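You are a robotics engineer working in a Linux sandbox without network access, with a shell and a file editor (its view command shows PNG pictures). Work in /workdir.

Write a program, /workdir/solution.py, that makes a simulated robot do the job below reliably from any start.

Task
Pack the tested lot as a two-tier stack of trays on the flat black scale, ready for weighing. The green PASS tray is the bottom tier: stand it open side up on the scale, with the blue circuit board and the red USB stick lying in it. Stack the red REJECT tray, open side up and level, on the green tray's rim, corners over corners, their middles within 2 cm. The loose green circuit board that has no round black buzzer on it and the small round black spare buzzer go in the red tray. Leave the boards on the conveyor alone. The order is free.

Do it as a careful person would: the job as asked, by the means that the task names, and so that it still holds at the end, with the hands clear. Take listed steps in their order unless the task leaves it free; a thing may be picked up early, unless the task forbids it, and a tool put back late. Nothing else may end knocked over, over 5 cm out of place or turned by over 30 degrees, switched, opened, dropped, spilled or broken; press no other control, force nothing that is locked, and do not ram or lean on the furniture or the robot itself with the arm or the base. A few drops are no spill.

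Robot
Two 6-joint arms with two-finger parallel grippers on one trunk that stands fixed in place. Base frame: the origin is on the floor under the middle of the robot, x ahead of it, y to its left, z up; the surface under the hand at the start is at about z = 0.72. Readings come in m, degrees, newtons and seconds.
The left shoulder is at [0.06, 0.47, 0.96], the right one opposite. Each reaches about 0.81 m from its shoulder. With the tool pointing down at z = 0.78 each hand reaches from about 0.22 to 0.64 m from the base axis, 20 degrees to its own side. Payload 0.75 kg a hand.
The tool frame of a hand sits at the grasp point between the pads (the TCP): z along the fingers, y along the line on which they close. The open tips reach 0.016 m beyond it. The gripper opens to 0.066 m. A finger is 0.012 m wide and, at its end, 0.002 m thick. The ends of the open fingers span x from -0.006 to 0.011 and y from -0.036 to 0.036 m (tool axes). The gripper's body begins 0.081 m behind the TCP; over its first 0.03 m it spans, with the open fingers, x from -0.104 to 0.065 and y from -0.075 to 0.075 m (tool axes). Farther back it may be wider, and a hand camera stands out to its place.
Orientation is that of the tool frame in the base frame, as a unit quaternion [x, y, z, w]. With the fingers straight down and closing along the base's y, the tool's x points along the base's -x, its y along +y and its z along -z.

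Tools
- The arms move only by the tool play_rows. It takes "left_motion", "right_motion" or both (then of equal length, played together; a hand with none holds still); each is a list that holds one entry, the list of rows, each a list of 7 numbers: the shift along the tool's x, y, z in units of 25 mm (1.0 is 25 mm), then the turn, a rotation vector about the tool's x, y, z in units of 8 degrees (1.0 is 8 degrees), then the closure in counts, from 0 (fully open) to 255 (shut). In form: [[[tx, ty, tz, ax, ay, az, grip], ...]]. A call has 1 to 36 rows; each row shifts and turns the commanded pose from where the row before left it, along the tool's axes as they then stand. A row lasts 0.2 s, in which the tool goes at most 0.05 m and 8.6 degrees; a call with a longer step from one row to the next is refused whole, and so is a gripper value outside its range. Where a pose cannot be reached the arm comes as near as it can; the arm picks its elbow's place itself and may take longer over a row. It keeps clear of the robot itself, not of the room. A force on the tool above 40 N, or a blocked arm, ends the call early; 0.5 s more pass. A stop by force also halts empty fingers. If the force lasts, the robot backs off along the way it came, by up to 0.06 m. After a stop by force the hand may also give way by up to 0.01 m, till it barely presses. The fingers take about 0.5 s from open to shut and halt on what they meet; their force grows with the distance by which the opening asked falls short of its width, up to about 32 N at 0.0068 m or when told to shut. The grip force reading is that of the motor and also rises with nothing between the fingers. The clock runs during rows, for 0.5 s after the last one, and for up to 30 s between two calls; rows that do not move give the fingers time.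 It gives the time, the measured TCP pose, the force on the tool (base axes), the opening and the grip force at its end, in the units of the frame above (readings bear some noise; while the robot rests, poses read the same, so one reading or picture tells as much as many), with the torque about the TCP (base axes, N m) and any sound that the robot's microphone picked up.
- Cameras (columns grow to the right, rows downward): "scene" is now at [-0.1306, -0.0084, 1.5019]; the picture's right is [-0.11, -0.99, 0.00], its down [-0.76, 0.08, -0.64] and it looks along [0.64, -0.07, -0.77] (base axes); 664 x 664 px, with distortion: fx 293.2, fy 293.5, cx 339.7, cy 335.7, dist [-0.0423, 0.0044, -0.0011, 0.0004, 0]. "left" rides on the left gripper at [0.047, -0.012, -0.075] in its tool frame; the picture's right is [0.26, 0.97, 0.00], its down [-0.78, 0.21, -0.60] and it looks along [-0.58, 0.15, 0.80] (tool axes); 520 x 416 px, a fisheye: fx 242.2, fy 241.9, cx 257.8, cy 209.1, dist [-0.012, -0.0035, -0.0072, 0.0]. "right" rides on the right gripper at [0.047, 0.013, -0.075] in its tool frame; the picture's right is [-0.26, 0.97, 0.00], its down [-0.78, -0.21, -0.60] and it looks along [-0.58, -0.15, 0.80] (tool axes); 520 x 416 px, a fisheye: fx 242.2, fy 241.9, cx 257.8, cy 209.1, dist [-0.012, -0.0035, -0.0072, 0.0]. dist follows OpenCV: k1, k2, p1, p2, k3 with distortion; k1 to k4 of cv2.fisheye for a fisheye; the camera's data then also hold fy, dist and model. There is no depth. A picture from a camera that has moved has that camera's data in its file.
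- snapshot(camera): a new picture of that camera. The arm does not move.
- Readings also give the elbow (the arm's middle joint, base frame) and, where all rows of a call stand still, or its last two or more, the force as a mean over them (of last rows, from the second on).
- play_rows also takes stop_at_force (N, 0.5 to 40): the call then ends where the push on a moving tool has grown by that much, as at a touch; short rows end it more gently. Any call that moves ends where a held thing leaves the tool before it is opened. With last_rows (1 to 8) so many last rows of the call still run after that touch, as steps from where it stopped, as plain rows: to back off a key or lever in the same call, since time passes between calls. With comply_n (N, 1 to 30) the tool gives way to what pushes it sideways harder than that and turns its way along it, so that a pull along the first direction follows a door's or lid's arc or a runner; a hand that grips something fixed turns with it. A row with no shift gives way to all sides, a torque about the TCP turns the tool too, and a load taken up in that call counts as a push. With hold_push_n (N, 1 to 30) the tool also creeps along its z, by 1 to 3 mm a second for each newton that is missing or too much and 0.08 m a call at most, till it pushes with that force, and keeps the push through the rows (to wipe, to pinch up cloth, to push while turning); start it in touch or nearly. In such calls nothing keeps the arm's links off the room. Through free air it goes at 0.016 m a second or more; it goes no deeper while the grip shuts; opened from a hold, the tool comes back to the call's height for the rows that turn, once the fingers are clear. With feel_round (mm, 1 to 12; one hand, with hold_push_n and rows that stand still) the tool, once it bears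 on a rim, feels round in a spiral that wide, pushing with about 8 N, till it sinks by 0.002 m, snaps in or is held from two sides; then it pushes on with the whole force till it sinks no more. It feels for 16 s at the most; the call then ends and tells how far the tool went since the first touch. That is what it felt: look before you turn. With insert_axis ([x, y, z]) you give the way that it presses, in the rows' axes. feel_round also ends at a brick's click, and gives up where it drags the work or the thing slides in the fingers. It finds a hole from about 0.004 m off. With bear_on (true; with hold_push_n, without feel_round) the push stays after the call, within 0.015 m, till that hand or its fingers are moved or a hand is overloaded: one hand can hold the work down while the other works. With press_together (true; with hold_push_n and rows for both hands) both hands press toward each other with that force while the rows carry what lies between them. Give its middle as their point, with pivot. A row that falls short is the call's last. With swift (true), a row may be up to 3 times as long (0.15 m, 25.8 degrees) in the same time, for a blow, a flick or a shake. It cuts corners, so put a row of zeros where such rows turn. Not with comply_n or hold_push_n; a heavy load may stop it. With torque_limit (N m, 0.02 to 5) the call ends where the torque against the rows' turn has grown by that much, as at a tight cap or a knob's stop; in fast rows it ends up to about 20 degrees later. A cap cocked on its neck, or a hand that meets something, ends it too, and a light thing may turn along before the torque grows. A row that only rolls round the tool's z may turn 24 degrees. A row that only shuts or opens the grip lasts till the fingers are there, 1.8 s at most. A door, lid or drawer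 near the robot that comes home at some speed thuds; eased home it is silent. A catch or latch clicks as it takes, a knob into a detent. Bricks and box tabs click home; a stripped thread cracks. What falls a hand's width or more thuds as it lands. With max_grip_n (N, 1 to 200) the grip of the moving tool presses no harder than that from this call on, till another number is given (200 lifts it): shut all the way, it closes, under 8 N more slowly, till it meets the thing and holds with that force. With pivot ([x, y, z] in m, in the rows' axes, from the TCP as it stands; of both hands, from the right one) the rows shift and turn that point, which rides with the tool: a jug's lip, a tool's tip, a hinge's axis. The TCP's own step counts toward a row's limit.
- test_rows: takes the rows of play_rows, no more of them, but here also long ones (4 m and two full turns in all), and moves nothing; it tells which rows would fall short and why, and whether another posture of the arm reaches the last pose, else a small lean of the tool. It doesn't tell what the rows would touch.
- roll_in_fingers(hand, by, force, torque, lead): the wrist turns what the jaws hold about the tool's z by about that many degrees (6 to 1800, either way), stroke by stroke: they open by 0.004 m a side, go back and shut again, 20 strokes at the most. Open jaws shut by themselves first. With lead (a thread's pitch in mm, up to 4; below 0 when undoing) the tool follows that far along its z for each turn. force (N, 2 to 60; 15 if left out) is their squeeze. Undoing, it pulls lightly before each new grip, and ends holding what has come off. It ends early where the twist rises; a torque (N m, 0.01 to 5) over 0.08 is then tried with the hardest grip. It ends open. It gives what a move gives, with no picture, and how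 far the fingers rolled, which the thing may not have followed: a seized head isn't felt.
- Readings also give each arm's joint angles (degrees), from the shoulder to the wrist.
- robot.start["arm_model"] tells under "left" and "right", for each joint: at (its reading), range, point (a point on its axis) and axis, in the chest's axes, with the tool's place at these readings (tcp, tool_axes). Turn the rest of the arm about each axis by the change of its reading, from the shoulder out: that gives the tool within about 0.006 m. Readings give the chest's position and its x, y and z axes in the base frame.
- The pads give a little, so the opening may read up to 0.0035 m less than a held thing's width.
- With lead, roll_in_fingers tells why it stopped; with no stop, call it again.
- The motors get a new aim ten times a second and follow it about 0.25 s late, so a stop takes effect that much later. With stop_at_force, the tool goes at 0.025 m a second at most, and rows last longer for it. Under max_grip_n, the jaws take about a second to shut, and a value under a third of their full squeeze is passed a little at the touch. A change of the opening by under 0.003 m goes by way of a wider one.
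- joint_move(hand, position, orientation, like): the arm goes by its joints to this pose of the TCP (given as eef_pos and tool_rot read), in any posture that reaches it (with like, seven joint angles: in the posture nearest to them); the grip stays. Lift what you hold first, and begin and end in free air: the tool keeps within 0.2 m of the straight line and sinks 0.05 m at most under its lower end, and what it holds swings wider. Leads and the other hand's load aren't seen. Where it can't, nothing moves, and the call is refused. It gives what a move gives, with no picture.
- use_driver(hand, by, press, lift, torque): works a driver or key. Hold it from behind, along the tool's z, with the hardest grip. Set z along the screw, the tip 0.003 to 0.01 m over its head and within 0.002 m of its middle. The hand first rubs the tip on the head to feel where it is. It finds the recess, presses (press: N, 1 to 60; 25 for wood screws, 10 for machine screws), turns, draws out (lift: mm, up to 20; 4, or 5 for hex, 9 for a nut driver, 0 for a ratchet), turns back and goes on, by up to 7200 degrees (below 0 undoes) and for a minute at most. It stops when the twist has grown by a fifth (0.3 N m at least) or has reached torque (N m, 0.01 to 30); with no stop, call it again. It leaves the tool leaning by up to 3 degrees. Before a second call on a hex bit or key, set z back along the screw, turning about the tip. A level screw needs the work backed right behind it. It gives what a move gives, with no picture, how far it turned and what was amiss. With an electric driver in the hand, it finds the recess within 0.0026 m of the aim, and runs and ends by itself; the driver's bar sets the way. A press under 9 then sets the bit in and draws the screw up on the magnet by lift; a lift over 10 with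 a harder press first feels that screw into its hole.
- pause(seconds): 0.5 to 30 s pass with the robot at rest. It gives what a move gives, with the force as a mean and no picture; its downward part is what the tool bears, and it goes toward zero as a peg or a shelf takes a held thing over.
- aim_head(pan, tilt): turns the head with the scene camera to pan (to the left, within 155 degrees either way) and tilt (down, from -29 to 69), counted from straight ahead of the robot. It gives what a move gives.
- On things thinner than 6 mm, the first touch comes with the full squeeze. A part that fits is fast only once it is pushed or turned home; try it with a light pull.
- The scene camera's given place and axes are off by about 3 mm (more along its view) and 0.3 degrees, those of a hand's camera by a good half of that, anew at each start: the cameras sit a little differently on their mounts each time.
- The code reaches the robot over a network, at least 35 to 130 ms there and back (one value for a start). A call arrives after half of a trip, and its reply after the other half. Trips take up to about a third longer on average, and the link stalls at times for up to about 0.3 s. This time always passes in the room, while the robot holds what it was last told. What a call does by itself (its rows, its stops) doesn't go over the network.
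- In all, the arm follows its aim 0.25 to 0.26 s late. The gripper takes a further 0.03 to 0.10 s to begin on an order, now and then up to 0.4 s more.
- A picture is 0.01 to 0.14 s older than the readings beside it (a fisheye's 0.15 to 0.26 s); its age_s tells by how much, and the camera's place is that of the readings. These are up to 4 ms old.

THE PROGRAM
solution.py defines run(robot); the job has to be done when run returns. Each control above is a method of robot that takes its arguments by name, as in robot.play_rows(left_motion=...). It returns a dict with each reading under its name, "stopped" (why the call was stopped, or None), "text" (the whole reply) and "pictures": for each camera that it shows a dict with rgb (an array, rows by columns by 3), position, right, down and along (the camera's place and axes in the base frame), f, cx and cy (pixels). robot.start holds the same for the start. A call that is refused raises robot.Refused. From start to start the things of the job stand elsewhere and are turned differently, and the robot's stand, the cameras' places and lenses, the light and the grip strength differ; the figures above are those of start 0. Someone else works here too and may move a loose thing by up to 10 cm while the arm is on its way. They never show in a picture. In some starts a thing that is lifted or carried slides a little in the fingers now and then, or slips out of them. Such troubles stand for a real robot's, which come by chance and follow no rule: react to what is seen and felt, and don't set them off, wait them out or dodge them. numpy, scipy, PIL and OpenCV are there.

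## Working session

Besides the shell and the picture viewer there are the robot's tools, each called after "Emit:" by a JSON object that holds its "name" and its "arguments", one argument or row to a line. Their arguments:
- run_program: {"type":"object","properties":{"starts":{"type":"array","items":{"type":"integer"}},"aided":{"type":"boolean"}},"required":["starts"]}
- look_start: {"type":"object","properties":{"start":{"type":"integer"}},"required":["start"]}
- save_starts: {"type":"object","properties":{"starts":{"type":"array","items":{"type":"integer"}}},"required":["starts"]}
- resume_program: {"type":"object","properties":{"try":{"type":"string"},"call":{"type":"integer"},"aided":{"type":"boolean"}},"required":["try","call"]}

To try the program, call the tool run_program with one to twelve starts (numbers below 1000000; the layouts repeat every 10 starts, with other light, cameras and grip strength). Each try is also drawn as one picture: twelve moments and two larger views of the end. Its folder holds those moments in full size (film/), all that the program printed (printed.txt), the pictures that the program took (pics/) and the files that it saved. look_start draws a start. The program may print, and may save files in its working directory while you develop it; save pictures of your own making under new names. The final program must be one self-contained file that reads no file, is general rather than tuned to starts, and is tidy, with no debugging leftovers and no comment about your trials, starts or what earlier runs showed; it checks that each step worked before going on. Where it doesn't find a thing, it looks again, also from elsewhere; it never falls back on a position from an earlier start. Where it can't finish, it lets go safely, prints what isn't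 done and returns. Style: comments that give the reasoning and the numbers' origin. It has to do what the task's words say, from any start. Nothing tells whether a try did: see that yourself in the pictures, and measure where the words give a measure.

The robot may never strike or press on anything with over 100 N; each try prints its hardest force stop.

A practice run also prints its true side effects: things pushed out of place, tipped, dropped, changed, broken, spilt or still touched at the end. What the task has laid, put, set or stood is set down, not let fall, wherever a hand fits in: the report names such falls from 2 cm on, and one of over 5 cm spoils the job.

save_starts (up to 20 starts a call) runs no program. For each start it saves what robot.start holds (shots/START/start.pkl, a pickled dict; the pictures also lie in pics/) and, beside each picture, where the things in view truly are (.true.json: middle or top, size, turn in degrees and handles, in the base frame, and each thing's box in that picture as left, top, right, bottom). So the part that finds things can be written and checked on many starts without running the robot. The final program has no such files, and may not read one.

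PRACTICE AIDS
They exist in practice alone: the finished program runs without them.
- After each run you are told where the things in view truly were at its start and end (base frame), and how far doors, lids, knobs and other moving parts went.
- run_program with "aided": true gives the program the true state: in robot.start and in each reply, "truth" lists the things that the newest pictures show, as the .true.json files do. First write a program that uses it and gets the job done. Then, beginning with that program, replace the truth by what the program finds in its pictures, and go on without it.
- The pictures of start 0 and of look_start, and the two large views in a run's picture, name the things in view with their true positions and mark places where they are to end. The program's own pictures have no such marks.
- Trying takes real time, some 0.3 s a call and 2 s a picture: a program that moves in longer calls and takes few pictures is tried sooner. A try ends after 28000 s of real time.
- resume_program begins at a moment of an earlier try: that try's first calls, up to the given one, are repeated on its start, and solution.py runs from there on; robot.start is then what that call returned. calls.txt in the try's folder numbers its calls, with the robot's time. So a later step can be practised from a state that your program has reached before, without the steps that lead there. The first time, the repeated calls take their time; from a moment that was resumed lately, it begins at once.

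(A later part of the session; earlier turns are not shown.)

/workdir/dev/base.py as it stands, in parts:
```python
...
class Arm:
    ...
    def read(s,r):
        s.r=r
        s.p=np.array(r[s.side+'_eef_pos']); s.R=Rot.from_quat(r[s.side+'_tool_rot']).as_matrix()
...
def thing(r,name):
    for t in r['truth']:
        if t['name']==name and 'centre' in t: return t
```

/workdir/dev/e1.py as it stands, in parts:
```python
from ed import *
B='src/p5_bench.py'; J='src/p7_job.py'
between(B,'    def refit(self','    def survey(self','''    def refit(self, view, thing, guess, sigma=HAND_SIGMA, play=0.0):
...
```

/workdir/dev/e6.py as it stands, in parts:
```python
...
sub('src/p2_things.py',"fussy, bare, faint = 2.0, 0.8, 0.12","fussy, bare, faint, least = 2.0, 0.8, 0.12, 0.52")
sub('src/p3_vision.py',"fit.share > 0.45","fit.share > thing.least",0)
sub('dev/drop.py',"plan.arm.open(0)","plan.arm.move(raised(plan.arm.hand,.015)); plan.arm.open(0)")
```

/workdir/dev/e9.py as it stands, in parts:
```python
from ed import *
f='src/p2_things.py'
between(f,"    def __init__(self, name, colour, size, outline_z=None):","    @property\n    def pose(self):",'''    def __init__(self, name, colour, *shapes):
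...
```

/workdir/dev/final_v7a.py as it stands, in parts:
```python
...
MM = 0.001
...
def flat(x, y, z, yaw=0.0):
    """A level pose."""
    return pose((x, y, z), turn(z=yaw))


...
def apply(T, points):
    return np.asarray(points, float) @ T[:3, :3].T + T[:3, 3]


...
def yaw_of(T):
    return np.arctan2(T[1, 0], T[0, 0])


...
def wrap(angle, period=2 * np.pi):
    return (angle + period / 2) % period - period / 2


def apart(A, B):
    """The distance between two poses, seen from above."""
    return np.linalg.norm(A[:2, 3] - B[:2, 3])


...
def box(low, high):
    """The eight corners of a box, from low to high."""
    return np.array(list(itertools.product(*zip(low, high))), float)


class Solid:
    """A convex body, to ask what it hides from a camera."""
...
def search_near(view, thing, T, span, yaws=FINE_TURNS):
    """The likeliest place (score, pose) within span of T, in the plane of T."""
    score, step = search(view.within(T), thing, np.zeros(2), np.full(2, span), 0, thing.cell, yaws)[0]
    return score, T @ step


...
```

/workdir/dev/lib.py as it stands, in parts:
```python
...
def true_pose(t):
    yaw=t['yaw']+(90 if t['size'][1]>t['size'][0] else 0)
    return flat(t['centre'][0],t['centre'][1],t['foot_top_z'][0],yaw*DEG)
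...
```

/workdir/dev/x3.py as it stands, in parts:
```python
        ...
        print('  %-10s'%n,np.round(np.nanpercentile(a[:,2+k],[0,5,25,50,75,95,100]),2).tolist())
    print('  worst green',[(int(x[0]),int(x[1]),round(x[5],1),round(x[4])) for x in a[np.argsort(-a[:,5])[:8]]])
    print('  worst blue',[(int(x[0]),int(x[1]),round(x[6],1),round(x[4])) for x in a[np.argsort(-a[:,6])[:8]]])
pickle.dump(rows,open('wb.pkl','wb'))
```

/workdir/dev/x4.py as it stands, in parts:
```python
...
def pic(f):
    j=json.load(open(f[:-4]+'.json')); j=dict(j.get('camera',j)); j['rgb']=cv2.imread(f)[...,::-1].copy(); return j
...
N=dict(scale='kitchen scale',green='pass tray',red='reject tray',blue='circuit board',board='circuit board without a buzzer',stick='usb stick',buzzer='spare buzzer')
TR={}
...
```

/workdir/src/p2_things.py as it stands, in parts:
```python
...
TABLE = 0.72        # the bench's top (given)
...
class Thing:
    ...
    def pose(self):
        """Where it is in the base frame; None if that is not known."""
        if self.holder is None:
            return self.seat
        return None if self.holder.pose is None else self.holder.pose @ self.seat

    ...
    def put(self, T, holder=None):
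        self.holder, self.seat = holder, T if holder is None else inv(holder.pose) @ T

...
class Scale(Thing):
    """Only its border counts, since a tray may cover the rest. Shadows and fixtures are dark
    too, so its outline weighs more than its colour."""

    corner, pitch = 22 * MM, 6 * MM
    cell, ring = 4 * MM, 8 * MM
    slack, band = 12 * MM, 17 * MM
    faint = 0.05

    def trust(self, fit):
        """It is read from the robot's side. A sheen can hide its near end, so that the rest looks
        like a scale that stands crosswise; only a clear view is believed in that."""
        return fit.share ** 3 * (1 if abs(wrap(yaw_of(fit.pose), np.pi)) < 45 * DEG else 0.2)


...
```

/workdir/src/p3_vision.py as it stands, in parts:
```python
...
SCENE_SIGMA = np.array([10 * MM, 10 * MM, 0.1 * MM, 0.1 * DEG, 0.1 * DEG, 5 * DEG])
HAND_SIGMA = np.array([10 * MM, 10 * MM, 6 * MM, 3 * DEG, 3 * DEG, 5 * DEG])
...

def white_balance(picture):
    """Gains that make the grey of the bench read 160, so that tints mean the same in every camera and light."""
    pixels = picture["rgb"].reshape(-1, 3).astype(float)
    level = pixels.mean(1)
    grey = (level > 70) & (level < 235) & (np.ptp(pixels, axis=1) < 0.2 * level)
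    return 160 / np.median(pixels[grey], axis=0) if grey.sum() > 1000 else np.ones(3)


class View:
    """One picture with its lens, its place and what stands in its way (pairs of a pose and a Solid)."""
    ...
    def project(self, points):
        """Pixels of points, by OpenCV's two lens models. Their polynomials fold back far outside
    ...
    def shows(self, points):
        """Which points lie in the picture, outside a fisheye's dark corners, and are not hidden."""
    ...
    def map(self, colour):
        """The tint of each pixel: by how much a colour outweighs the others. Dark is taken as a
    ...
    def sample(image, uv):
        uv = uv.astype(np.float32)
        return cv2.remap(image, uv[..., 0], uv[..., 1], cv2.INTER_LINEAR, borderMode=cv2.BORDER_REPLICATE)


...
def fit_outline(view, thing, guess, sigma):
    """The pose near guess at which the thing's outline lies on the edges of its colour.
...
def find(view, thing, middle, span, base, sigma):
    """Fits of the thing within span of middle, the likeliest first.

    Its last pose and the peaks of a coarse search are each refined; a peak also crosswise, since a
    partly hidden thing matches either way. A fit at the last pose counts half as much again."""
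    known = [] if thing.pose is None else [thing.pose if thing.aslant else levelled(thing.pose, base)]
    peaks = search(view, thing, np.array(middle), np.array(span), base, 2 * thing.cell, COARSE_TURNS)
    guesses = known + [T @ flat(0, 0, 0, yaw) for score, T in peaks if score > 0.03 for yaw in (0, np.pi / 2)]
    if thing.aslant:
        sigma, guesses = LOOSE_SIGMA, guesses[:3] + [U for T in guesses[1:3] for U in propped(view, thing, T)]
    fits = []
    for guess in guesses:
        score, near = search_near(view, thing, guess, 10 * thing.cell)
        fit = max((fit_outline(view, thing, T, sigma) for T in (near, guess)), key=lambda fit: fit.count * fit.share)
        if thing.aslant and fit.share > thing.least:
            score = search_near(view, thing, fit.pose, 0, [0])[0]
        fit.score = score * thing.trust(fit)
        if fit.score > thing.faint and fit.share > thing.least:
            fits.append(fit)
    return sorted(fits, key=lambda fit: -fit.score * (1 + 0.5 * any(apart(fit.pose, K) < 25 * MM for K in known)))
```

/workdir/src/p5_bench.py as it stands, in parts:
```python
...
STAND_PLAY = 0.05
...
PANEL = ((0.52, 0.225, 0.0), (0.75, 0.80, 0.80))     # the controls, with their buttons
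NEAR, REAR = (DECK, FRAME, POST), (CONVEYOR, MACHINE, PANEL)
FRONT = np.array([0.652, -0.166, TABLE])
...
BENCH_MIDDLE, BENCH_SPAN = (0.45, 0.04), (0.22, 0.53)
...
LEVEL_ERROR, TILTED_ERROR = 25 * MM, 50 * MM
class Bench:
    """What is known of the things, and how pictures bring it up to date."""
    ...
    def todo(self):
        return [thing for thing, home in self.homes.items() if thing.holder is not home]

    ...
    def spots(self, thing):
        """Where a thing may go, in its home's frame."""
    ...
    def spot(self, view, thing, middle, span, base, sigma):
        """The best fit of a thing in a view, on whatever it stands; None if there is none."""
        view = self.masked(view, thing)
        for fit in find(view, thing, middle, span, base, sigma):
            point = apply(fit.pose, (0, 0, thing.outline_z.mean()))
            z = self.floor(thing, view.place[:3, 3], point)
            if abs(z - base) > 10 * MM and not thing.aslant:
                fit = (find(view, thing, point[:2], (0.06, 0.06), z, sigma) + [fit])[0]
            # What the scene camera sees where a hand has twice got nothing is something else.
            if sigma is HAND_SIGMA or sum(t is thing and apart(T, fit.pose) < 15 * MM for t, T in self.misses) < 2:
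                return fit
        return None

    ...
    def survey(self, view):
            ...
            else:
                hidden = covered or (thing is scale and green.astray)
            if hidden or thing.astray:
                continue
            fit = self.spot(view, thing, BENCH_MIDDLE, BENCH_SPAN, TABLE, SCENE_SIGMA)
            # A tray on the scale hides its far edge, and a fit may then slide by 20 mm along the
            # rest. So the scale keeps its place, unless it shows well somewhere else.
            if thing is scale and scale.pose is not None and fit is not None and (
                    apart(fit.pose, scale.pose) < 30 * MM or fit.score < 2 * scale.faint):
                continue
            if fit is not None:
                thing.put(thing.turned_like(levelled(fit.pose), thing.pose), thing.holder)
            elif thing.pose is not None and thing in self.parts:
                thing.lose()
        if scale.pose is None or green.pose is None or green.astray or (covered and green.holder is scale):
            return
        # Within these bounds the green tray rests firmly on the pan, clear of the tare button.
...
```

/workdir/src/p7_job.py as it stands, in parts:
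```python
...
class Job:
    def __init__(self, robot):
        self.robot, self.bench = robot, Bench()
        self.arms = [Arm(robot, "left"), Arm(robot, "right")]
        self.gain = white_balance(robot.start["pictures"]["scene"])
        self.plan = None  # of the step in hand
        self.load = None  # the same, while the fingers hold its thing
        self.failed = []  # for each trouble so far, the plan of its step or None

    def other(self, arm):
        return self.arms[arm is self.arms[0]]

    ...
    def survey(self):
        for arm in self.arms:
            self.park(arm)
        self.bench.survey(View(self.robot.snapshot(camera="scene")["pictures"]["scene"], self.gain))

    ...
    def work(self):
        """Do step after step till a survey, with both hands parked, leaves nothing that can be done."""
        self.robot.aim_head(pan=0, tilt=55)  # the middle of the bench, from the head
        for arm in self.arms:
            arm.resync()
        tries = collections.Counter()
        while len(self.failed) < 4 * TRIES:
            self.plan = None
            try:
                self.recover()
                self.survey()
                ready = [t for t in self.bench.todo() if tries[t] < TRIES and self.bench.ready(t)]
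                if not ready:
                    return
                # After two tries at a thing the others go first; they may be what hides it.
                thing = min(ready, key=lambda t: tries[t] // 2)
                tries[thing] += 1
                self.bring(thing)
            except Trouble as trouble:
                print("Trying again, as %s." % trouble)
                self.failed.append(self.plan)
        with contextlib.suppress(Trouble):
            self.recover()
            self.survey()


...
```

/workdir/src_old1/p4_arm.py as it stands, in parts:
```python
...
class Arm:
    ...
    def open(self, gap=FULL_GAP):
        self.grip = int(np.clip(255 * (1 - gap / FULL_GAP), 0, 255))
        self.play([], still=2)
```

View /workdir/v/a.png

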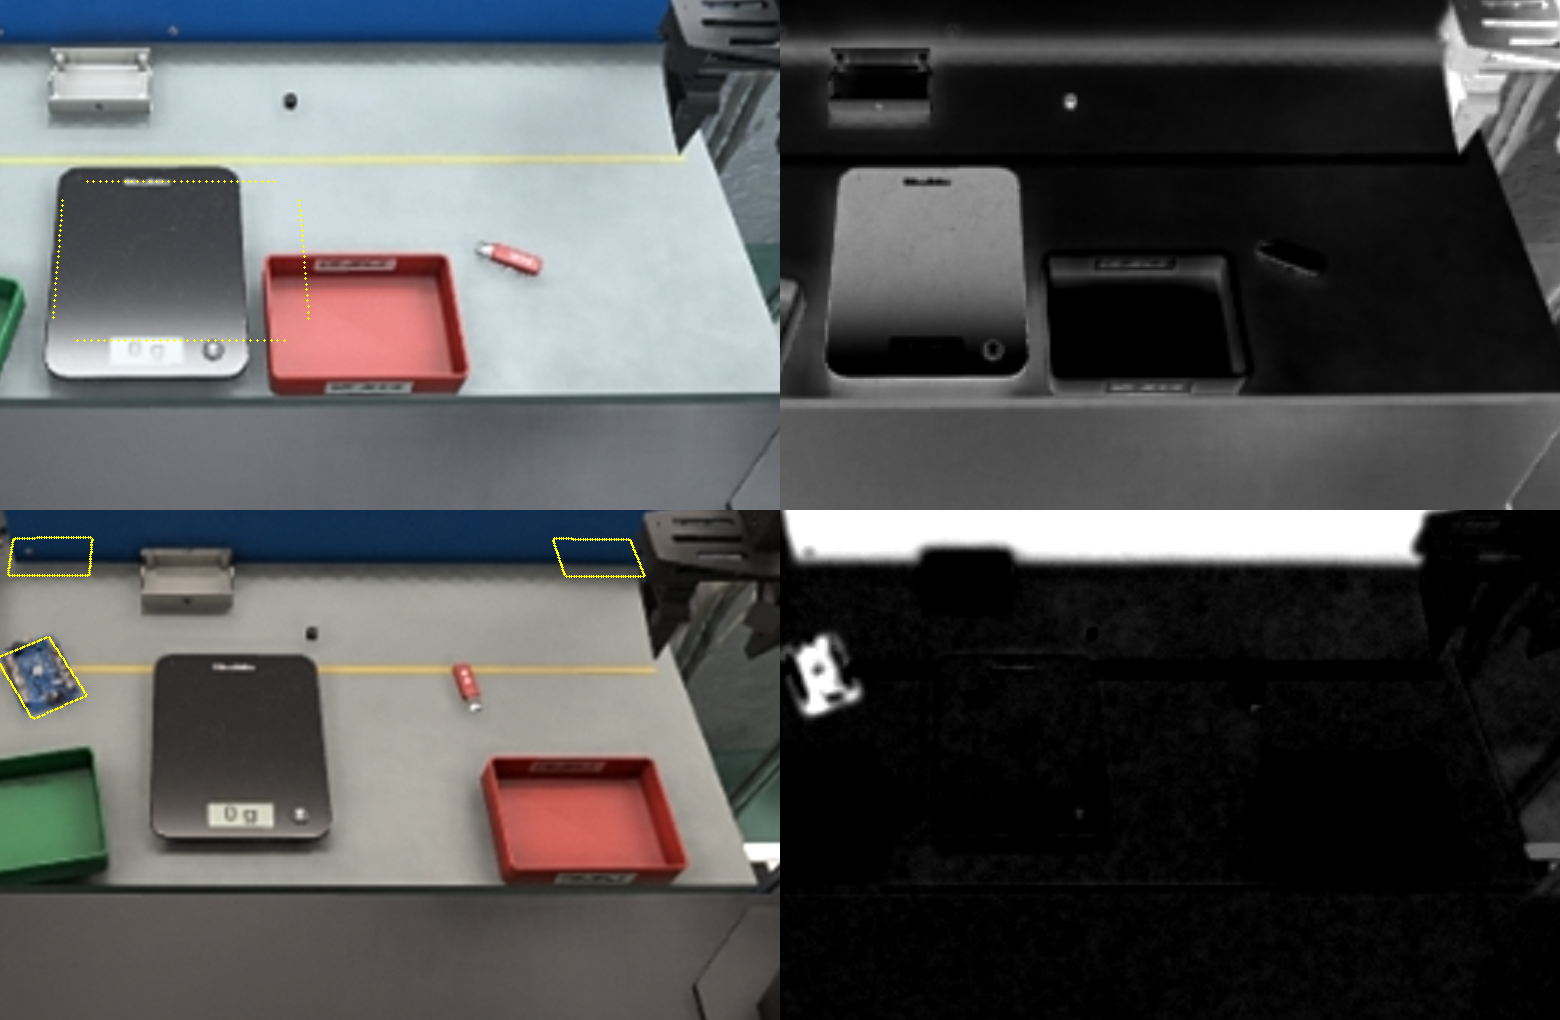

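```bash
cd /workdir && python3 - <<'E'
def sub(f,a,b):
    s=open(f).read(); assert s.count(a)==1,(f,a,s.count(a)); open(f,'w').write(s.replace(a,b))
sub('src/p3_vision.py','''def white_balance(picture):
    """Gains that make the grey of the bench read 160, so that tints mean the same in every camera and light."""
    pixels = picture["rgb"].reshape(-1, 3).astype(float)
    level = pixels.mean(1)
    grey = (level > 70) & (level < 235) & (np.ptp(pixels, axis=1) < 0.2 * level)
    return 160 / np.median(pixels[grey], axis=0) if grey.sum() > 1000 else np.ones(3)
''','''def white_balance(picture, reading=160):
    """Gains that give the grey of the bench this reading, so that tints mean the same in every light.

    Only a strip that is bench from any stand counts, as the robot's deck and the floor have other
    tints. What is dark, coloured or blown out in it is a thing or a finger."""
    view = View(picture)
    strip = np.array(list(itertools.product(np.arange(0.34, 0.52, 0.01), np.arange(-0.42, 0.42, 0.01), [TABLE])))
    pixels = view.sample(view.rgb, view.project(strip)[None])[0]
    level = pixels.mean(1)
    grey = view.shows(strip) & (level > 70) & (level < 235) & (np.ptp(pixels, axis=1) < 0.2 * level)
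    return reading / np.median(pixels[grey], axis=0) if grey.sum() > 50 else np.ones(3)
''')
E
cd dev && sed -i 's/(int(x\[0\]),int(x\[1\]),round(x\[5\],1),round(x\[4\]))/(int(x[1]),float(round(x[5],1)),round(x[4]))/; s/(int(x\[0\]),int(x\[1\]),round(x\[6\],1),round(x\[4\]))/(int(x[1]),float(round(x[6],1)),round(x[4]))/; s/np.argsort(-a\[:,5\])/np.argsort(-abs(a[:,5]))/; s/np.argsort(-a\[:,6\])/np.argsort(-abs(a[:,6]))/' x3.py && python3 x3.py 2>&1 | grep -v Warn
cat > x6.py <<'E'
# scale fit: error relative to the camera's bias (mean error of the small things), single start against several
from x4 import *
def one(d):
    s=int(d.split('start')[1]); fs=sorted(glob.glob(d+'/pics/*scene.png'))
    p0,p1=pic(fs[0]),pic(fs[1]); b=Bench(); v=View(p1,white_balance(p0,220)); T=TR[s%10]
    v.blockers=[(pose((STAND_PLAY, STAND_PLAY * (f is PANEL), 0)), Solid(box(*f))) for f in REAR]
    bias=np.mean([(fit_outline(v,getattr(b,k),true_pose(T[N[k]]),SCENE_SIGMA).pose-true_pose(T[N[k]]))[:2,3] for k in ('green','red')],0)
    t=b.scale; t.faint=0.005; c=true_pose(T[N['scale']])[:2,3]+bias
    fits=find(v,t,BENCH_MIDDLE,BENCH_SPAN,TABLE,SCENE_SIGMA); f=fits[0]
    false=max([g.score for g in fits if np.linalg.norm(g.pose[:2,3]-c)>.03 or abs(wrap(yaw_of(g.pose),np.pi))>.3]+[0])
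    m=max((fit_outline(v,t,f.pose@flat(dx,0,0,0),SCENE_SIGMA) for dx in (0,-t.slack,t.slack)),key=lambda g:g.count*g.share)
    return (s,f.score,false,f.share,*(f.pose[:2,3]-c)*1000,m.share,*(m.pose[:2,3]-c)*1000)
def runs():
    seen={}
    for d in sorted(glob.glob('/workdir/runs/*'),reverse=True):
        fs=sorted(glob.glob(d+'/pics/*scene.png'))
        if len(fs)>=6 and fs[0].endswith('000_scene.png') and int(os.path.basename(fs[1])[:3])<12: seen.setdefault(d.split('start')[1],d)
    return list(seen.values())
if __name__=='__main__':
    with Pool(2) as p: a=np.array(p.map(one,runs()))
    np.set_printoptions(precision=3)
    print(a[np.argsort(a[:,1])[:8]]); print(a[np.argsort(-abs(a[:,4]))[:8]]); print(a[np.argsort(-a[:,2]/a[:,1])[:5]]); print(np.percentile(abs(a[:,[4,5,7,8]]),[50,95,100],axis=0))
E
time OMP_NUM_THREADS=1 OPENBLAS_NUM_THREADS=1 python3 x6.py
```

```text
scene 80
  gain       [0.77, 0.81, 0.9, 0.94, 0.98, 1.07, 1.2]
  raw level  [134.65, 152.46, 167.03, 176.09, 182.13, 200.46, 213.85]
  level      [159.76, 160.29, 161.99, 163.13, 165.14, 167.8, 168.76]
  green      [-1.43, -0.72, -0.36, -0.15, 0.01, 0.42, 0.55]
  blue       [-0.79, -0.59, -0.17, 0.05, 0.26, 0.61, 1.18]
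  red        [-1.32, -0.83, -0.45, -0.15, 0.03, 0.33, 0.67]
  worst green [(96333, -1.4, 161), (63999, -1.0, 168), (186, -0.8, 162), (52777, -0.8, 167), (96999, -0.7, 165), (85444, -0.7, 163), (107333, -0.7, 166), (189, -0.6, 164)]
  worst blue [(96333, 1.2, 161), (52111, -0.8, 165), (74777, 0.8, 162), (63999, 0.7, 168), (52777, 0.7, 167), (118777, -0.7, 163), (118333, 0.6, 162), (74333, -0.6, 165)]
left 80
  gain       [0.77, 0.8, 0.85, 0.91, 0.98, 1.07, 1.1]
  raw level  [137.57, 147.71, 159.95, 170.88, 183.94, 198.3, 211.06]
  level      [133.4, 143.99, 152.23, 157.0, 160.66, 168.83, 173.64]
  green      [-3.18, -1.32, -0.6, -0.26, 0.1, 0.92, 2.52]
  blue       [-1.14, -0.45, -0.07, 0.26, 0.58, 0.99, 1.55]
  red        [-3.08, -1.72, -1.02, -0.6, -0.08, 0.64, 1.51]
  worst green [(85333, -3.2, 166), (74666, 2.5, 151), (96444, -1.7, 143), (107666, -1.6, 162), (63222, -1.4, 164), (63666, -1.3, 167), (118555, -1.3, 159), (52111, 1.3, 172)]
  worst blue [(52777, 1.5, 162), (96444, 1.5, 143), (63444, 1.2, 163), (181, -1.1, 154), (180, 1.1, 153), (63222, 1.0, 164), (187, 0.9, 158), (74222, 0.9, 148)]
right 80
  gain       [0.76, 0.81, 0.88, 0.95, 1.02, 1.11, 1.26]
  raw level  [130.04, 135.93, 152.42, 163.94, 177.0, 197.05, 217.25]
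  level      [138.14, 143.05, 150.36, 157.16, 162.86, 171.45, 185.45]
  green      [-2.38, -1.47, -0.48, -0.17, 0.21, 0.68, 3.22]
  blue       [-2.19, -0.78, -0.06, 0.35, 0.67, 1.61, 3.85]
  red        [-6.09, -2.47, -1.22, -0.81, -0.47, 0.2, 0.66]
  worst green [(74777, 3.2, 141), (107555, -2.4, 151), (118999, -2.1, 185), (118333, -1.8, 166), (52222, -1.7, 146), (96444, -1.5, 148), (118000, -1.3, 171), (63333, 1.1, 164)]
  worst blue [(118999, 3.9, 185), (184, -2.2, 158), (107555, 2.1, 151), (118333, 2.0, 166), (85000, 1.7, 158), (52777, 1.6, 164), (52222, 1.6, 146), (96000, 1.3, 163)]
[[118333.         0.046      0.012      0.62     -18.215      1.856      0.62      -2.952      2.443]
 [ 85333.         0.073      0.029      0.685     -3.135      0.504      0.731     -2.704      0.596]
 [ 96999.         0.116      0.008      0.731     -5.083      0.438      0.778      4.237     -0.319]
 [ 52999.         0.12       0.007      0.759      1.488      0.818      0.759      1.505      0.83 ]
 [ 96333.         0.127      0.013      0.852     -2.414      1.247      0.87      -2.033      1.231]
 [ 74333.         0.138      0.01       0.861     -1.585      0.172      0.852     -1.536      0.209]
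 [   182.         0.144      0.029      0.778      1.885     -0.143      0.815     -2.605     -0.228]
 [   187.         0.149      0.035      0.796     -6.209      3.802      0.981     -2.295      3.852]]
[[118333.         0.046      0.012      0.62     -18.215      1.856      0.62      -2.952      2.443]
 [   181.         0.374      0.01       1.         8.246     -0.051      1.         8.325     -0.049]
 [ 85888.         0.198      0.007      0.787     -7.793      2.328      0.787     -7.831      2.313]
 [   188.         0.37       0.007      0.981     -6.717      1.629      0.972     -6.948      1.576]
 [107888.         0.395      0.007      1.        -6.528      0.948      1.        -6.589      0.957]
 [118888.         0.408      0.008      1.        -6.387      1.998      1.        -6.422      1.96 ]
 [   187.         0.149      0.035      0.796     -6.209      3.802      0.981     -2.295      3.852]
 [ 52888.         0.335      0.008      0.926     -5.968      0.57       0.926     -6.018      0.569]]
[[ 85333.         0.073      0.029      0.685     -3.135      0.504      0.731     -2.704      0.596]
 [118333.         0.046      0.012      0.62     -18.215      1.856      0.62      -2.952      2.443]
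 [ 74222.         0.171      0.042      0.87      -3.064      0.626      0.87      -2.862      0.608]
 [   187.         0.149      0.035      0.796     -6.209      3.802      0.981     -2.295      3.852]
 [   182.         0.144      0.029      0.778      1.885     -0.143      0.815     -2.605     -0.228]]
[[ 2.105  0.812  1.841  0.791]
 [ 6.537  2.334  9.987  2.43 ]
 [18.215  4.643 25.371  4.545]]
real	0m19.100s
user	0m35.206s
sys	0m0.716s
```

```bash
cd /workdir/dev && cat > x7.py <<'E'
from x6 import *
def two(d):
    s=int(d.split('start')[1]); fs=sorted(glob.glob(d+'/pics/*scene.png'))
    p0,p1=pic(fs[0]),pic(fs[1]); b=Bench(); v=View(p1,white_balance(p0,220)); T=TR[s%10]
    v.blockers=[(pose((STAND_PLAY, STAND_PLAY * (f is PANEL), 0)), Solid(box(*f))) for f in REAR]
    bias=np.mean([(fit_outline(v,getattr(b,k),true_pose(T[N[k]]),SCENE_SIGMA).pose-true_pose(T[N[k]]))[:2,3] for k in ('green','red')],0)
    t=b.scale; t.faint=0.005; c=true_pose(T[N['scale']])[:2,3]+bias
    f=find(v,t,BENCH_MIDDLE,BENCH_SPAN,TABLE,SCENE_SIGMA)[0]
    ms=[f]+[fit_outline(v,t,pose((dx,0,0))@f.pose,SCENE_SIGMA) for dx in (-t.slack,t.slack)]
    return s,[((m.pose[0,3]-c[0])*1000,m.share,search_near(v,t,m.pose,0,[0])[0]) for m in ms]
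if __name__=='__main__':
    with Pool(2) as p: r=p.map(two,runs())
    for s,ms in r:
        if np.ptp([m[0] for m in ms])>5: print(s,'  '.join('%6.1f sh %.2f col %.2f'%m for m in ms))
    for name,key in (('share',lambda m:m[1]),('col*sh3',lambda m:m[2]*m[1]**3),('col*sh',lambda m:m[2]*m[1]),('col',lambda m:m[2])):
        print(name,np.percentile([abs(max(ms,key=key)[0]) for s,ms in r],[50,95,100]))
E
OMP_NUM_THREADS=1 OPENBLAS_NUM_THREADS=1 python3 x7.py
```

```text
118999    3.5 sh 0.78 col 0.26    -2.1 sh 0.77 col 0.34    22.8 sh 0.55 col 0.21
118777   -5.1 sh 0.80 col 0.30   -20.2 sh 0.75 col 0.05     0.5 sh 0.79 col 0.26
118555   -1.0 sh 0.96 col 0.30   -18.9 sh 0.75 col 0.06    -0.7 sh 0.98 col 0.30
118444   -3.5 sh 0.86 col 0.32   -26.0 sh 0.83 col 0.15     1.5 sh 0.75 col 0.28
118333  -18.2 sh 0.62 col 0.01   -25.4 sh 0.44 col 0.03    -3.0 sh 0.62 col 0.17
118222   -2.0 sh 0.81 col 0.31   -19.3 sh 0.77 col 0.05     2.6 sh 0.77 col 0.26
107777   -1.9 sh 0.99 col 0.33    -8.3 sh 0.75 col 0.22    -1.8 sh 0.99 col 0.33
107666   -2.8 sh 1.00 col 0.33   -23.0 sh 0.85 col 0.13    -2.5 sh 1.00 col 0.32
107444   -0.7 sh 0.89 col 0.38   -20.2 sh 0.85 col 0.12    -0.2 sh 0.93 col 0.38
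107333   -0.0 sh 0.86 col 0.21   -21.6 sh 0.70 col 0.03     0.0 sh 0.86 col 0.21
107222   -1.3 sh 0.97 col 0.24   -20.4 sh 0.76 col 0.07    -1.1 sh 0.97 col 0.24
107111   -3.6 sh 0.87 col 0.36   -22.6 sh 0.85 col 0.13     2.2 sh 0.79 col 0.29
96999   -5.1 sh 0.73 col 0.29    -5.1 sh 0.72 col 0.29     4.2 sh 0.77 col 0.20
96666   -4.3 sh 0.79 col 0.35   -22.4 sh 0.85 col 0.11     1.3 sh 0.79 col 0.26
96444   -2.6 sh 0.79 col 0.37    -8.0 sh 0.79 col 0.26     1.7 sh 1.00 col 0.31
96333   -2.4 sh 0.85 col 0.20   -18.1 sh 0.61 col 0.01    -0.6 sh 0.85 col 0.20
96222   -1.7 sh 1.00 col 0.29   -21.9 sh 0.85 col 0.07    -1.7 sh 1.00 col 0.29
96111    5.0 sh 0.80 col 0.38    -0.2 sh 0.76 col 0.27     9.4 sh 0.89 col 0.28
85777   -3.1 sh 0.95 col 0.29   -22.0 sh 0.73 col 0.06    -2.4 sh 0.96 col 0.29
85666   -1.8 sh 0.90 col 0.33   -21.7 sh 0.85 col 0.14    -1.6 sh 0.86 col 0.33
85111   -5.5 sh 0.79 col 0.32   -25.4 sh 0.86 col 0.14    -5.3 sh 0.79 col 0.32
85888   -7.8 sh 0.79 col 0.30   -24.8 sh 0.63 col 0.13    -2.1 sh 0.79 col 0.41
85444   -3.3 sh 1.00 col 0.29   -18.9 sh 0.77 col 0.08    -2.8 sh 1.00 col 0.30
85333   -3.1 sh 0.69 col 0.21   -19.2 sh 0.64 col -0.00    -2.7 sh 0.73 col 0.21
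85222   -3.4 sh 0.85 col 0.28   -21.9 sh 0.83 col 0.06    -3.1 sh 0.86 col 0.28
74222   -3.1 sh 0.87 col 0.27   -21.3 sh 0.79 col 0.05    -2.9 sh 0.87 col 0.27
74111   -2.6 sh 1.00 col 0.32   -22.1 sh 0.79 col 0.12    -1.1 sh 1.00 col 0.31
74555   -1.6 sh 0.91 col 0.30   -18.4 sh 0.75 col 0.05    -1.5 sh 0.92 col 0.30
74333   -1.6 sh 0.86 col 0.22   -21.0 sh 0.64 col 0.02    -1.5 sh 0.85 col 0.22
63777   -5.2 sh 0.98 col 0.32   -22.0 sh 0.75 col 0.06    -5.1 sh 0.98 col 0.32
63555   -1.7 sh 0.99 col 0.29   -20.1 sh 0.72 col 0.05    -1.5 sh 0.99 col 0.29
63333   -0.0 sh 0.89 col 0.20   -19.9 sh 0.69 col 0.00     0.8 sh 0.89 col 0.20
63222   -1.1 sh 0.98 col 0.27    -8.6 sh 0.76 col 0.19    -0.9 sh 0.97 col 0.26
63111    1.6 sh 1.00 col 0.29    -8.9 sh 0.77 col 0.21     1.6 sh 1.00 col 0.30
52777   -5.4 sh 0.81 col 0.30   -22.2 sh 0.68 col 0.06    -1.8 sh 0.99 col 0.29
52666    1.2 sh 0.79 col 0.28    -4.9 sh 0.79 col 0.34     1.3 sh 0.79 col 0.28
52555   -1.7 sh 0.96 col 0.29   -20.2 sh 0.74 col 0.07    -1.5 sh 0.96 col 0.29
52333   -0.4 sh 0.91 col 0.21   -20.3 sh 0.69 col 0.03    -0.3 sh 0.91 col 0.20
52222   -2.9 sh 0.97 col 0.27   -20.4 sh 0.74 col 0.05    -2.8 sh 0.97 col 0.27
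52111   -3.5 sh 0.79 col 0.37   -24.1 sh 0.85 col 0.13     1.9 sh 0.78 col 0.30
187   -6.2 sh 0.80 col 0.28   -21.7 sh 0.76 col 0.06    -2.3 sh 0.98 col 0.29
185   -1.4 sh 0.85 col 0.27   -21.0 sh 0.79 col 0.07    -1.2 sh 0.84 col 0.27
184   -4.2 sh 0.79 col 0.32    -4.4 sh 0.79 col 0.32     3.6 sh 0.78 col 0.27
183   -4.0 sh 0.87 col 0.18   -18.1 sh 0.64 col 0.01    -3.0 sh 0.88 col 0.19
181    8.2 sh 1.00 col 0.31    -0.7 sh 0.78 col 0.19     8.5 sh 1.00 col 0.30
180   -2.4 sh 0.81 col 0.39   -21.4 sh 0.82 col 0.14     3.1 sh 0.79 col 0.29
share [ 1.9 18.4 25.4]
col*sh3 [2.1 5.6 9.4]
col*sh [2.1 5.6 8.2]
col [2.6 5.1 8.2]
```

```bash
cd /workdir && python3 - <<'E'
def sub(f,a,b):
    s=open(f).read(); assert s.count(a)==1,(f,a,s.count(a)); open(f,'w').write(s.replace(a,b))
sub('src/p3_vision.py','''        if thing.aslant and fit.share > thing.least:
            score =''','''        if isinstance(thing, Scale) and fit.share > thing.least:
            # Its logo and its shadow give edges 20 mm nearer than its ends, so its colour has to decide.
            slid = [fit_outline(view, thing, fit.pose @ pose((x, 0, 0)), sigma) for x in (-thing.slack, thing.slack)]
            fit = max([fit] + [other for other in slid if other.share > thing.least],
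                      key=lambda fit: fit.share * search_near(view, thing, fit.pose, 0, [0])[0])
        if thing.aslant and fit.share > thing.least:
            score =''')
sub('src/p2_things.py','''    faint = 0.05
''','''    faint = 0.025  # a sheen can whiten a third of it
''')
sub('src/p5_bench.py','fit.score < 2 * scale.faint','fit.score < 4 * scale.faint')
sub('src/p5_bench.py','''            # What the scene camera sees where a hand has twice got nothing is something else.
            if sigma is HAND_SIGMA or sum(t is thing and apart(T, fit.pose) < 15 * MM for t, T in self.misses) < 2:
                return fit
''','''            # What the scene camera sees where a hand has twice got nothing is something else. So is
            # what would reach into the conveyor, whose front is as blue as the board.
            missed = sum(t is thing and apart(T, fit.pose) < 15 * MM for t, T in self.misses)
            beyond = point[0] + thing.size[1] / 2 - apply(self.rear, FRONT)[0]
            if sigma is HAND_SIGMA or (missed < 2 and (thing is not self.blue or beyond < LEVEL_ERROR)):
                return fit
''')
sub('src/p7_job.py','''        self.gain = white_balance(robot.start["pictures"]["scene"])
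''','''        # The scene camera shows the parts small, and its blur pales them; a third more gain makes up for that.
        self.gain = white_balance(robot.start["pictures"]["scene"], 220)
''')
E
cd dev && cat > x8.py <<'E'
# replay every survey of a run with old and new code; the stack's state is taken from the picture's order
import sys,glob,os,json,pickle,cv2,numpy as np
from multiprocessing import Pool
from x4 import pic,TR,N
from x6 import runs
def build(dirn):
    g={}
    for f in sorted(glob.glob('/workdir/%s/p*.py'%dirn)): exec(compile(open(f).read(),f,'exec'),g)
    return g
NEW=build('src')
def one(d):
    g=NEW; s=int(d.split('start')[1]); fs=sorted(glob.glob(d+'/pics/*scene.png')); T=TR[s%10]
    gain=g['white_balance'](pic(fs[0]),220); b=g['Bench'](); notes=[]; rears=[]; s0=None
    for f in fs[1:]:
        v=g['View'](pic(f),gain); n=os.path.basename(f)[:3]
        if b.scale.pose is not None:
            # what has left its start place counts as packed
            for k in ('stick','blue','buzzer','board'):
                t=getattr(b,k)
                if t.holder is None and t.pose is not None and g['search_near'](v,t,t.pose,0.004,[0])[0]<0.1:
                    t.astray=False; t.put(b.homes[t].pose@b.spots(t)[0],b.homes[t])
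            if b.green.holder is b.scale and b.red.holder is None and g['search_near'](v,b.red,b.green.pose@b.spots(b.red)[0],0.01,[0])[0]>0.5:
                b.red.put(b.green.pose@b.spots(b.red)[0],b.green)
        before={t:t.pose for t in b.things}; was=b.red.holder
        b.survey(v); rears.append(b.rear[0,3])
        if was is not None and b.red.holder is None: notes.append(n+' stack lost')
        for k in N:
            t=getattr(b,k)
            if t.pose is None or t.astray: notes.append('%s %s none'%(n,k)); t.astray=False
            elif t.holder is None:
                e=np.linalg.norm(t.pose[:2,3]-T[N[k]]['centre'][:2])
                if e>0.02: notes.append('%s %s %d'%(n,k,e*1000))
    return s,notes,len(b.todo()),np.round(np.array([min(rears),max(rears)])*1000)
if __name__=='__main__':
    with Pool(2) as p:
        for r in p.imap(one,runs()[int(sys.argv[1]):int(sys.argv[2])]): print(*r,flush=True)
E
time OMP_NUM_THREADS=1 OPENBLAS_NUM_THREADS=1 timeout 560 python3 x8.py 0 80
```

```text
118999 [] 0 [49. 49.]
118888 [] 0 [-3. -3.]
118777 [] 0 [-3. -3.]
118666 [] 0 [49. 49.]
118555 [] 0 [1. 1.]
118444 [] 0 [41. 41.]
118333 ['042 green 197'] 0 [-3. -3.]
118222 [] 0 [-3. -3.]
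118111 [] 0 [45. 45.]
118000 [] 0 [45. 45.]
107999 [] 0 [41. 41.]
107888 [] 0 [9. 9.]
107777 [] 0 [13. 13.]
107666 [] 0 [45. 45.]
107555 [] 0 [1. 1.]
107444 [] 0 [41. 41.]
multiprocessing.pool.RemoteTraceback: 
"""
Traceback (most recent call last):
  File "/workdir/dev/x8.py", line 25, in one
    b.survey(v); rears.append(b.rear[0,3])
    ~~~~~~~~^^^
  File "/workdir/src/p5_bench.py", line 216, in survey
    fit = self.spot(view, thing, BENCH_MIDDLE, BENCH_SPAN, TABLE, SCENE_SIGMA)
  File "/workdir/src/p5_bench.py", line 149, in spot
    for fit in find(view, thing, middle, span, base, sigma):
               ~~~~^^^^^^^^^^^^^^^^^^^^^^^^^^^^^^^^^^^^^^^^
  File "/workdir/src/p3_vision.py", line 292, in find
    fit.score = score * thing.trust(fit)
                        ~~~~~~~~~~~^^^^^
  File "/workdir/src/p2_things.py", line 157, in trust
    return fit.share ** 3 * (1 if abs(wrap(yaw_of(fit.pose), np.pi)) < 45 * DEG else 0.2)
                                           ~~~~~~^^^^^^^^^^
  File "/workdir/src/p1_geometry.py", line 84, in yaw_of
    return np.arctan2(T[1, 0], T[0, 0])
                      ~^^^^^^
TypeError: 'NoneType' object is not subscriptable
"""

The above exception was the direct cause of the following exception:

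Traceback (most recent call last):
  File "/workdir/dev/x8.py", line 36, in <module>
    for r in p.imap(one,runs()[int(sys.argv[1]):int(sys.argv[2])]): print(*r,flush=True)
             ~~~~~~^^^^^^^^^^^^^^^^^^^^^^^^^^^^^^^^^^^^^^^^^^^^^^^
TypeError: 'NoneType' object is not subscriptable

real	1m17.989s
user	2m31.906s
sys	0m1.877s
```

```bash
cd /workdir && python3 - <<'E'
def sub(f,a,b):
    s=open(f).read(); assert s.count(a)==1,(f,a,s.count(a)); open(f,'w').write(s.replace(a,b))
sub('src/p3_vision.py','''        if isinstance(thing, Scale) and fit.share > thing.least:
''','''        if fit.share <= thing.least:
            continue
        if isinstance(thing, Scale):
''')
sub('src/p3_vision.py','''        if thing.aslant and fit.share > thing.least:
''','''        if thing.aslant:
''')
sub('src/p3_vision.py','if fit.score > thing.faint and fit.share > thing.least:','if fit.score > thing.faint:')
sub('src/p7_job.py','''            except Trouble as trouble:
                print("Trying again''','''            except Exception as trouble:  # not even an unforeseen one may leave a thing hanging in the fingers
                print("Trying again''')
E
sed -n '/^def find(/,$p' src/p3_vision.py; cd dev; time OMP_NUM_THREADS=1 OPENBLAS_NUM_THREADS=1 timeout 560 python3 x8.py 16 80
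```

```text
def find(view, thing, middle, span, base, sigma):
    """Fits of the thing within span of middle, the likeliest first.

    Its last pose and the peaks of a coarse search are each refined; a peak also crosswise, since a
    partly hidden thing matches either way. A fit at the last pose counts half as much again."""
    known = [] if thing.pose is None else [thing.pose if thing.aslant else levelled(thing.pose, base)]
    peaks = search(view, thing, np.array(middle), np.array(span), base, 2 * thing.cell, COARSE_TURNS)
    guesses = known + [T @ flat(0, 0, 0, yaw) for score, T in peaks if score > 0.03 for yaw in (0, np.pi / 2)]
    if thing.aslant:
        sigma, guesses = LOOSE_SIGMA, guesses[:3] + [U for T in guesses[1:3] for U in propped(view, thing, T)]
    fits = []
    for guess in guesses:
        score, near = search_near(view, thing, guess, 10 * thing.cell)
        fit = max((fit_outline(view, thing, T, sigma) for T in (near, guess)), key=lambda fit: fit.count * fit.share)
        if fit.share <= thing.least:
            continue
        if isinstance(thing, Scale):
            # Its logo and its shadow give edges 20 mm nearer than its ends, so its colour has to decide.
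            slid = [fit_outline(view, thing, fit.pose @ pose((x, 0, 0)), sigma) for x in (-thing.slack, thing.slack)]
            fit = max([fit] + [other for other in slid if other.share > thing.least],
                      key=lambda fit: fit.share * search_near(view, thing, fit.pose, 0, [0])[0])
        if thing.aslant:
            score = search_near(view, thing, fit.pose, 0, [0])[0]
        fit.score = score * thing.trust(fit)
        if fit.score > thing.faint:
            fits.append(fit)
    return sorted(fits, key=lambda fit: -fit.score * (1 + 0.5 * any(apart(fit.pose, K) < 25 * MM for K in known)))
107333 [] 0 [5. 9.]
107222 [] 0 [1. 5.]
107111 [] 0 [41. 41.]
107000 [] 0 [41. 41.]
96999 [] 0 [33. 33.]
96888 [] 0 [1. 1.]
96777 [] 0 [1. 1.]
96666 [] 0 [45. 45.]
96555 [] 0 [5. 5.]
96444 [] 0 [45. 45.]
96333 [] 0 [-3. -3.]
96222 [] 0 [1. 1.]
96111 [] 0 [53. 53.]
96000 [] 0 [49. 49.]
85999 ['031 green 58', '229 red 62', '233 red 62'] 0 [45. 45.]
85777 [] 0 [-3.  1.]
85666 ['229 red 61', '233 red 61'] 0 [53. 53.]
85111 ['032 green 36', '215 red 100'] 0 [45. 45.]
85888 [] 0 [1. 5.]
85555 [] 0 [1. 1.]
85444 [] 0 [37. 37.]
85333 [] 0 [-3. -3.]
85222 ['061 green 75', '103 green 219'] 0 [9. 9.]
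85000 [] 0 [61. 61.]
74222 [] 0 [5. 5.]
74111 [] 0 [37. 37.]
74999 [] 0 [45. 45.]
74888 [] 0 [ 9. 13.]
74777 [] 0 [5. 5.]
74666 [] 0 [57. 57.]
74555 [] 0 [-3. -3.]
74444 [] 0 [41. 45.]
74333 [] 0 [5. 5.]
74000 [] 0 [49. 49.]
63999 [] 0 [45. 45.]
63888 [] 0 [1. 1.]
63777 [] 0 [1. 1.]
63666 [] 0 [49. 49.]
63555 [] 0 [-7. -7.]
63444 [] 0 [45. 45.]
63333 [] 0 [5. 5.]
63222 [] 0 [-3. -3.]
63111 [] 0 [45. 45.]
63000 [] 0 [49. 49.]
52999 [] 0 [45. 45.]
52888 [] 0 [13. 13.]
52777 [] 0 [-3. -3.]
52666 [] 0 [41. 41.]
52555 ['045 green 194'] 0 [ 9. 13.]
52444 [] 0 [53. 53.]
52333 [] 0 [1. 5.]
52222 [] 0 [1. 1.]
52111 [] 0 [45. 45.]
52000 [] 0 [49. 49.]
189 [] 0 [41. 41.]
188 [] 0 [1. 1.]
187 [] 0 [-3. -3.]
186 [] 0 [57. 57.]
185 [] 0 [1. 1.]
184 [] 0 [45. 45.]
183 [] 0 [1. 1.]
182 [] 0 [-7. -7.]
181 [] 0 [57. 57.]
180 ['049 green 88'] 0 [49. 49.]
real	4m58.926s
user	9m36.671s
sys	0m7.527s
```

```bash
cd /workdir/dev && cat > x9.py <<'E'
from x6 import *
def two(d):
    s=int(d.split('start')[1]); fs=sorted(glob.glob(d+'/pics/*scene.png'))
    p0,p1=pic(fs[0]),pic(fs[1]); b=Bench(); v=View(p1,white_balance(p0,220)); T=TR[s%10]
    v.blockers=[(pose((STAND_PLAY, STAND_PLAY * (f is PANEL), 0)), Solid(box(*f))) for f in REAR]
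    S=find(v,b.scale,BENCH_MIDDLE,BENCH_SPAN,TABLE,SCENE_SIGMA)[0].pose
    bias=(S-true_pose(T[N['scale']]))[:2,3]; out=[]
    for k in ('green','red'):
        t=getattr(b,k); c=true_pose(T[N[k]])[:2,3]+bias
        f=find(v,t,BENCH_MIDDLE,BENCH_SPAN,TABLE,SCENE_SIGMA)[0]
        ms=[f]+[fit_outline(v,t,pose((dx,0,0))@f.pose,SCENE_SIGMA) for dx in (-t.slack,t.slack)]
        out.append((s,k,[((m.pose[0,3]-c[0])*1000,m.share,search_near(v,t,m.pose,0,[0])[0]) for m in ms]))
    return out
if __name__=='__main__':
    with Pool(2) as p: r=sum(p.map(two,runs()),[])
    for s,k,ms in r:
        if abs(ms[0][0])>6: print(s,k,'  '.join('%6.1f sh %.2f col %.2f'%m for m in ms))
    for name,key in (('as is',lambda m:0),('share',lambda m:m[1]),('col*sh',lambda m:m[2]*m[1]),('col',lambda m:m[2])):
        print(name,np.percentile([abs(max(ms,key=key)[0]) for s,k,ms in r],[50,95,100]))
    d='/workdir/runs/053_start52555'; fs=sorted(glob.glob(d+'/pics/*scene.png')); g=white_balance(pic(fs[0]),220); b=Bench()
    for f in fs[1:5]:
        b.survey(View(pic(f),g)); print(f[-13:],b.scale.pose[:3,3]*1000,b.green.pose[:3,3]*1000,b.green.holder is not None)
E
OMP_NUM_THREADS=1 OPENBLAS_NUM_THREADS=1 python3 x9.py
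```

```text
118888 green    7.5 sh 0.98 col 0.92     5.3 sh 0.89 col 0.92    22.7 sh 0.69 col 0.25
118777 green    6.8 sh 0.81 col 0.93     2.0 sh 0.78 col 0.90    21.4 sh 0.84 col 0.34
107888 red    6.3 sh 0.89 col 0.87     6.1 sh 0.88 col 0.87    20.5 sh 0.68 col 0.37
96888 red    7.1 sh 0.75 col 0.81     6.9 sh 0.74 col 0.81    20.8 sh 0.49 col 0.41
85666 green    6.5 sh 0.89 col 0.91     1.8 sh 0.71 col 0.89    22.6 sh 0.72 col 0.20
52888 green    6.4 sh 0.96 col 0.90     6.3 sh 0.95 col 0.90    23.0 sh 0.68 col 0.28
52666 green    6.9 sh 0.71 col 0.91     2.2 sh 0.70 col 0.90    24.1 sh 0.74 col 0.19
188 green    8.9 sh 0.98 col 0.95     8.3 sh 0.96 col 0.95    24.4 sh 0.66 col 0.26
as is [2.3 5.7 8.9]
share [ 2.4  9.2 24.1]
col*sh [2.3 5.6 8.9]
col [2.1 5.6 8.9]
007_scene.png [365.5 -90.6 720. ] [310.3  97.8 720. ] False
045_scene.png [365.5 -90.6 720. ] [364.1 -86.7 738. ] False
079_scene.png [365.5 -90.6 720. ] [377.3 -86.9 738. ] True
123_scene.png [365.5 -90.6 720. ] [378.9 -84.3 738. ] True
```

```bash
cd /workdir && rm -rf src_a && cp -r src src_a && python3 - <<'E'
def sub(f,a,b):
    s=open(f).read(); assert s.count(a)==1,(f,a,s.count(a)); open(f,'w').write(s.replace(a,b))
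sub('src/p3_vision.py','''        if isinstance(thing, Scale):
            # Its logo and its shadow give edges 20 mm nearer than its ends, so its colour has to decide.
            slid = [fit_outline(view, thing, fit.pose @ pose((x, 0, 0)), sigma) for x in (-thing.slack, thing.slack)]
''','''        if sigma is SCENE_SIGMA and isinstance(thing, (Scale, Tray)):
            # Labels and shadows give edges up to 20 mm before or behind the true ones, so the colour decides.
            slid = [fit_outline(view, thing, pose((x, 0, 0)) @ fit.pose, sigma) for x in (-thing.slack, thing.slack)]
''')
E
cd dev && cat > x10.py <<'E'
import sys,glob,os,numpy as np
from multiprocessing import Pool
from x4 import pic,TR,N
from x6 import runs
from x8 import build
V={k:build(k) for k in ('src_old14','src_a','src')}
def one(d):
    s=int(d.split('start')[1]); fs=sorted(glob.glob(d+'/pics/*scene.png')); ps=[pic(f) for f in fs[:5]]; out={}
    for k,g in V.items():
        gain=g['white_balance'](ps[0],*([] if k=='src_old14' else [220])); b=g['Bench'](); b.things=b.things[:3]; G=[];R=[]
        for p in ps[1:]:
            b.survey(g['View'](p,gain)); R.append(b.red.pose[0,3])
            if b.green.pose[2,3]>.73: G.append(b.green.pose[0,3])
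        out[k]=(np.ptp(G or [0])*1000,np.ptp(R)*1000)
    return s,out
if __name__=='__main__':
    with Pool(2) as p: r=p.map(one,runs())
    for k in V:
        a=np.array([(s,)+o[k] for s,o in r])
        print(k,'green spread',np.percentile(a[:,1],[50,90,100]).round(1),[(int(x[0]),int(x[1])) for x in a if x[1]>8],'red',np.percentile(a[:,2],[50,90,100]).round(1),[(int(x[0]),int(x[2])) for x in a if x[2]>6])
E
time OMP_NUM_THREADS=1 OPENBLAS_NUM_THREADS=1 timeout 560 python3 x10.py
```

```text
real	9m20.010s
user	0m0.371s
sys	0m0.030s
```

```bash
cd /workdir/dev && pgrep -af x10.py; sed -i "s/for k in ('src_old14','src_a','src')/for k in ('src_a','src')/; s/with Pool(2) as p: r=p.map(one,runs())/r=[]\n    with Pool(2) as p:\n        for x in p.imap(one,[d for d in runs() if '\/053_' in d or '\/070_' in d or '\/067_' in d]): r.append(x); print(x[0],np.round(list(x[1].values()),1).ravel(),flush=True)/" x10.py && time OMP_NUM_THREADS=1 OPENBLAS_NUM_THREADS=1 timeout 200 python3 x10.py
```

```text
107999 [1.7 0.1 1.6 0.1]
107888 [0.7 0.1 0.7 0.1]
107777 [1.4 0.2 1.3 0.4]
107666 [0.9 0.1 0.9 0.1]
107555 [0.6 0.1 0.7 0.1]
107444 [0.6 1.  0.7 1. ]
107333 [1.5 0.1 1.5 0. ]
107222 [2.6 0.2 2.4 0.2]
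107111 [0.7 0.2 0.7 0.2]
107000 [0.6 0.1 0.7 0.3]
96999 [1.  0.1 1.  0.1]
96888 [0.3 0.2 0.8 0.2]
96777 [1.8 0.9 1.8 0.9]
96666 [0.2 0.1 0.2 0.1]
96555 [1.8 0.2 2.1 0.2]
96444 [0.  0.3 0.  0.3]
96333 [0.5 0.3 0.5 0.3]
96222 [0.4 0.  0.6 0. ]
96111 [0.  0.1 0.1 0.1]
96000 [0.6 0.2 0.7 0.2]
52999 [1.9 0.1 1.8 0.1]
52888 [0.6 3.8 0.6 3.9]
52777 [0.6 0.3 1.  0.3]
52666 [0. 0. 0. 0.]
52555 [14.8  0.1 14.7  0.1]
52444 [0.  6.1 0.  6.1]
52333 [2.4 0.1 2.  0.1]
52222 [0.5 0.3 0.5 0.5]
52111 [1.4 0.  1.3 0. ]
52000 [0.4 0.1 0.3 0.2]
src_a green spread [ 0.6  1.9 14.8] [(52555, 14)] red [0.1 0.9 6.1] [(52444, 6)]
src green spread [ 0.7  2.  14.7] [(52555, 14)] red [0.2 0.9 6.1] [(52444, 6)]
real	2m32.783s
user	5m0.692s
sys	0m0.827s
```

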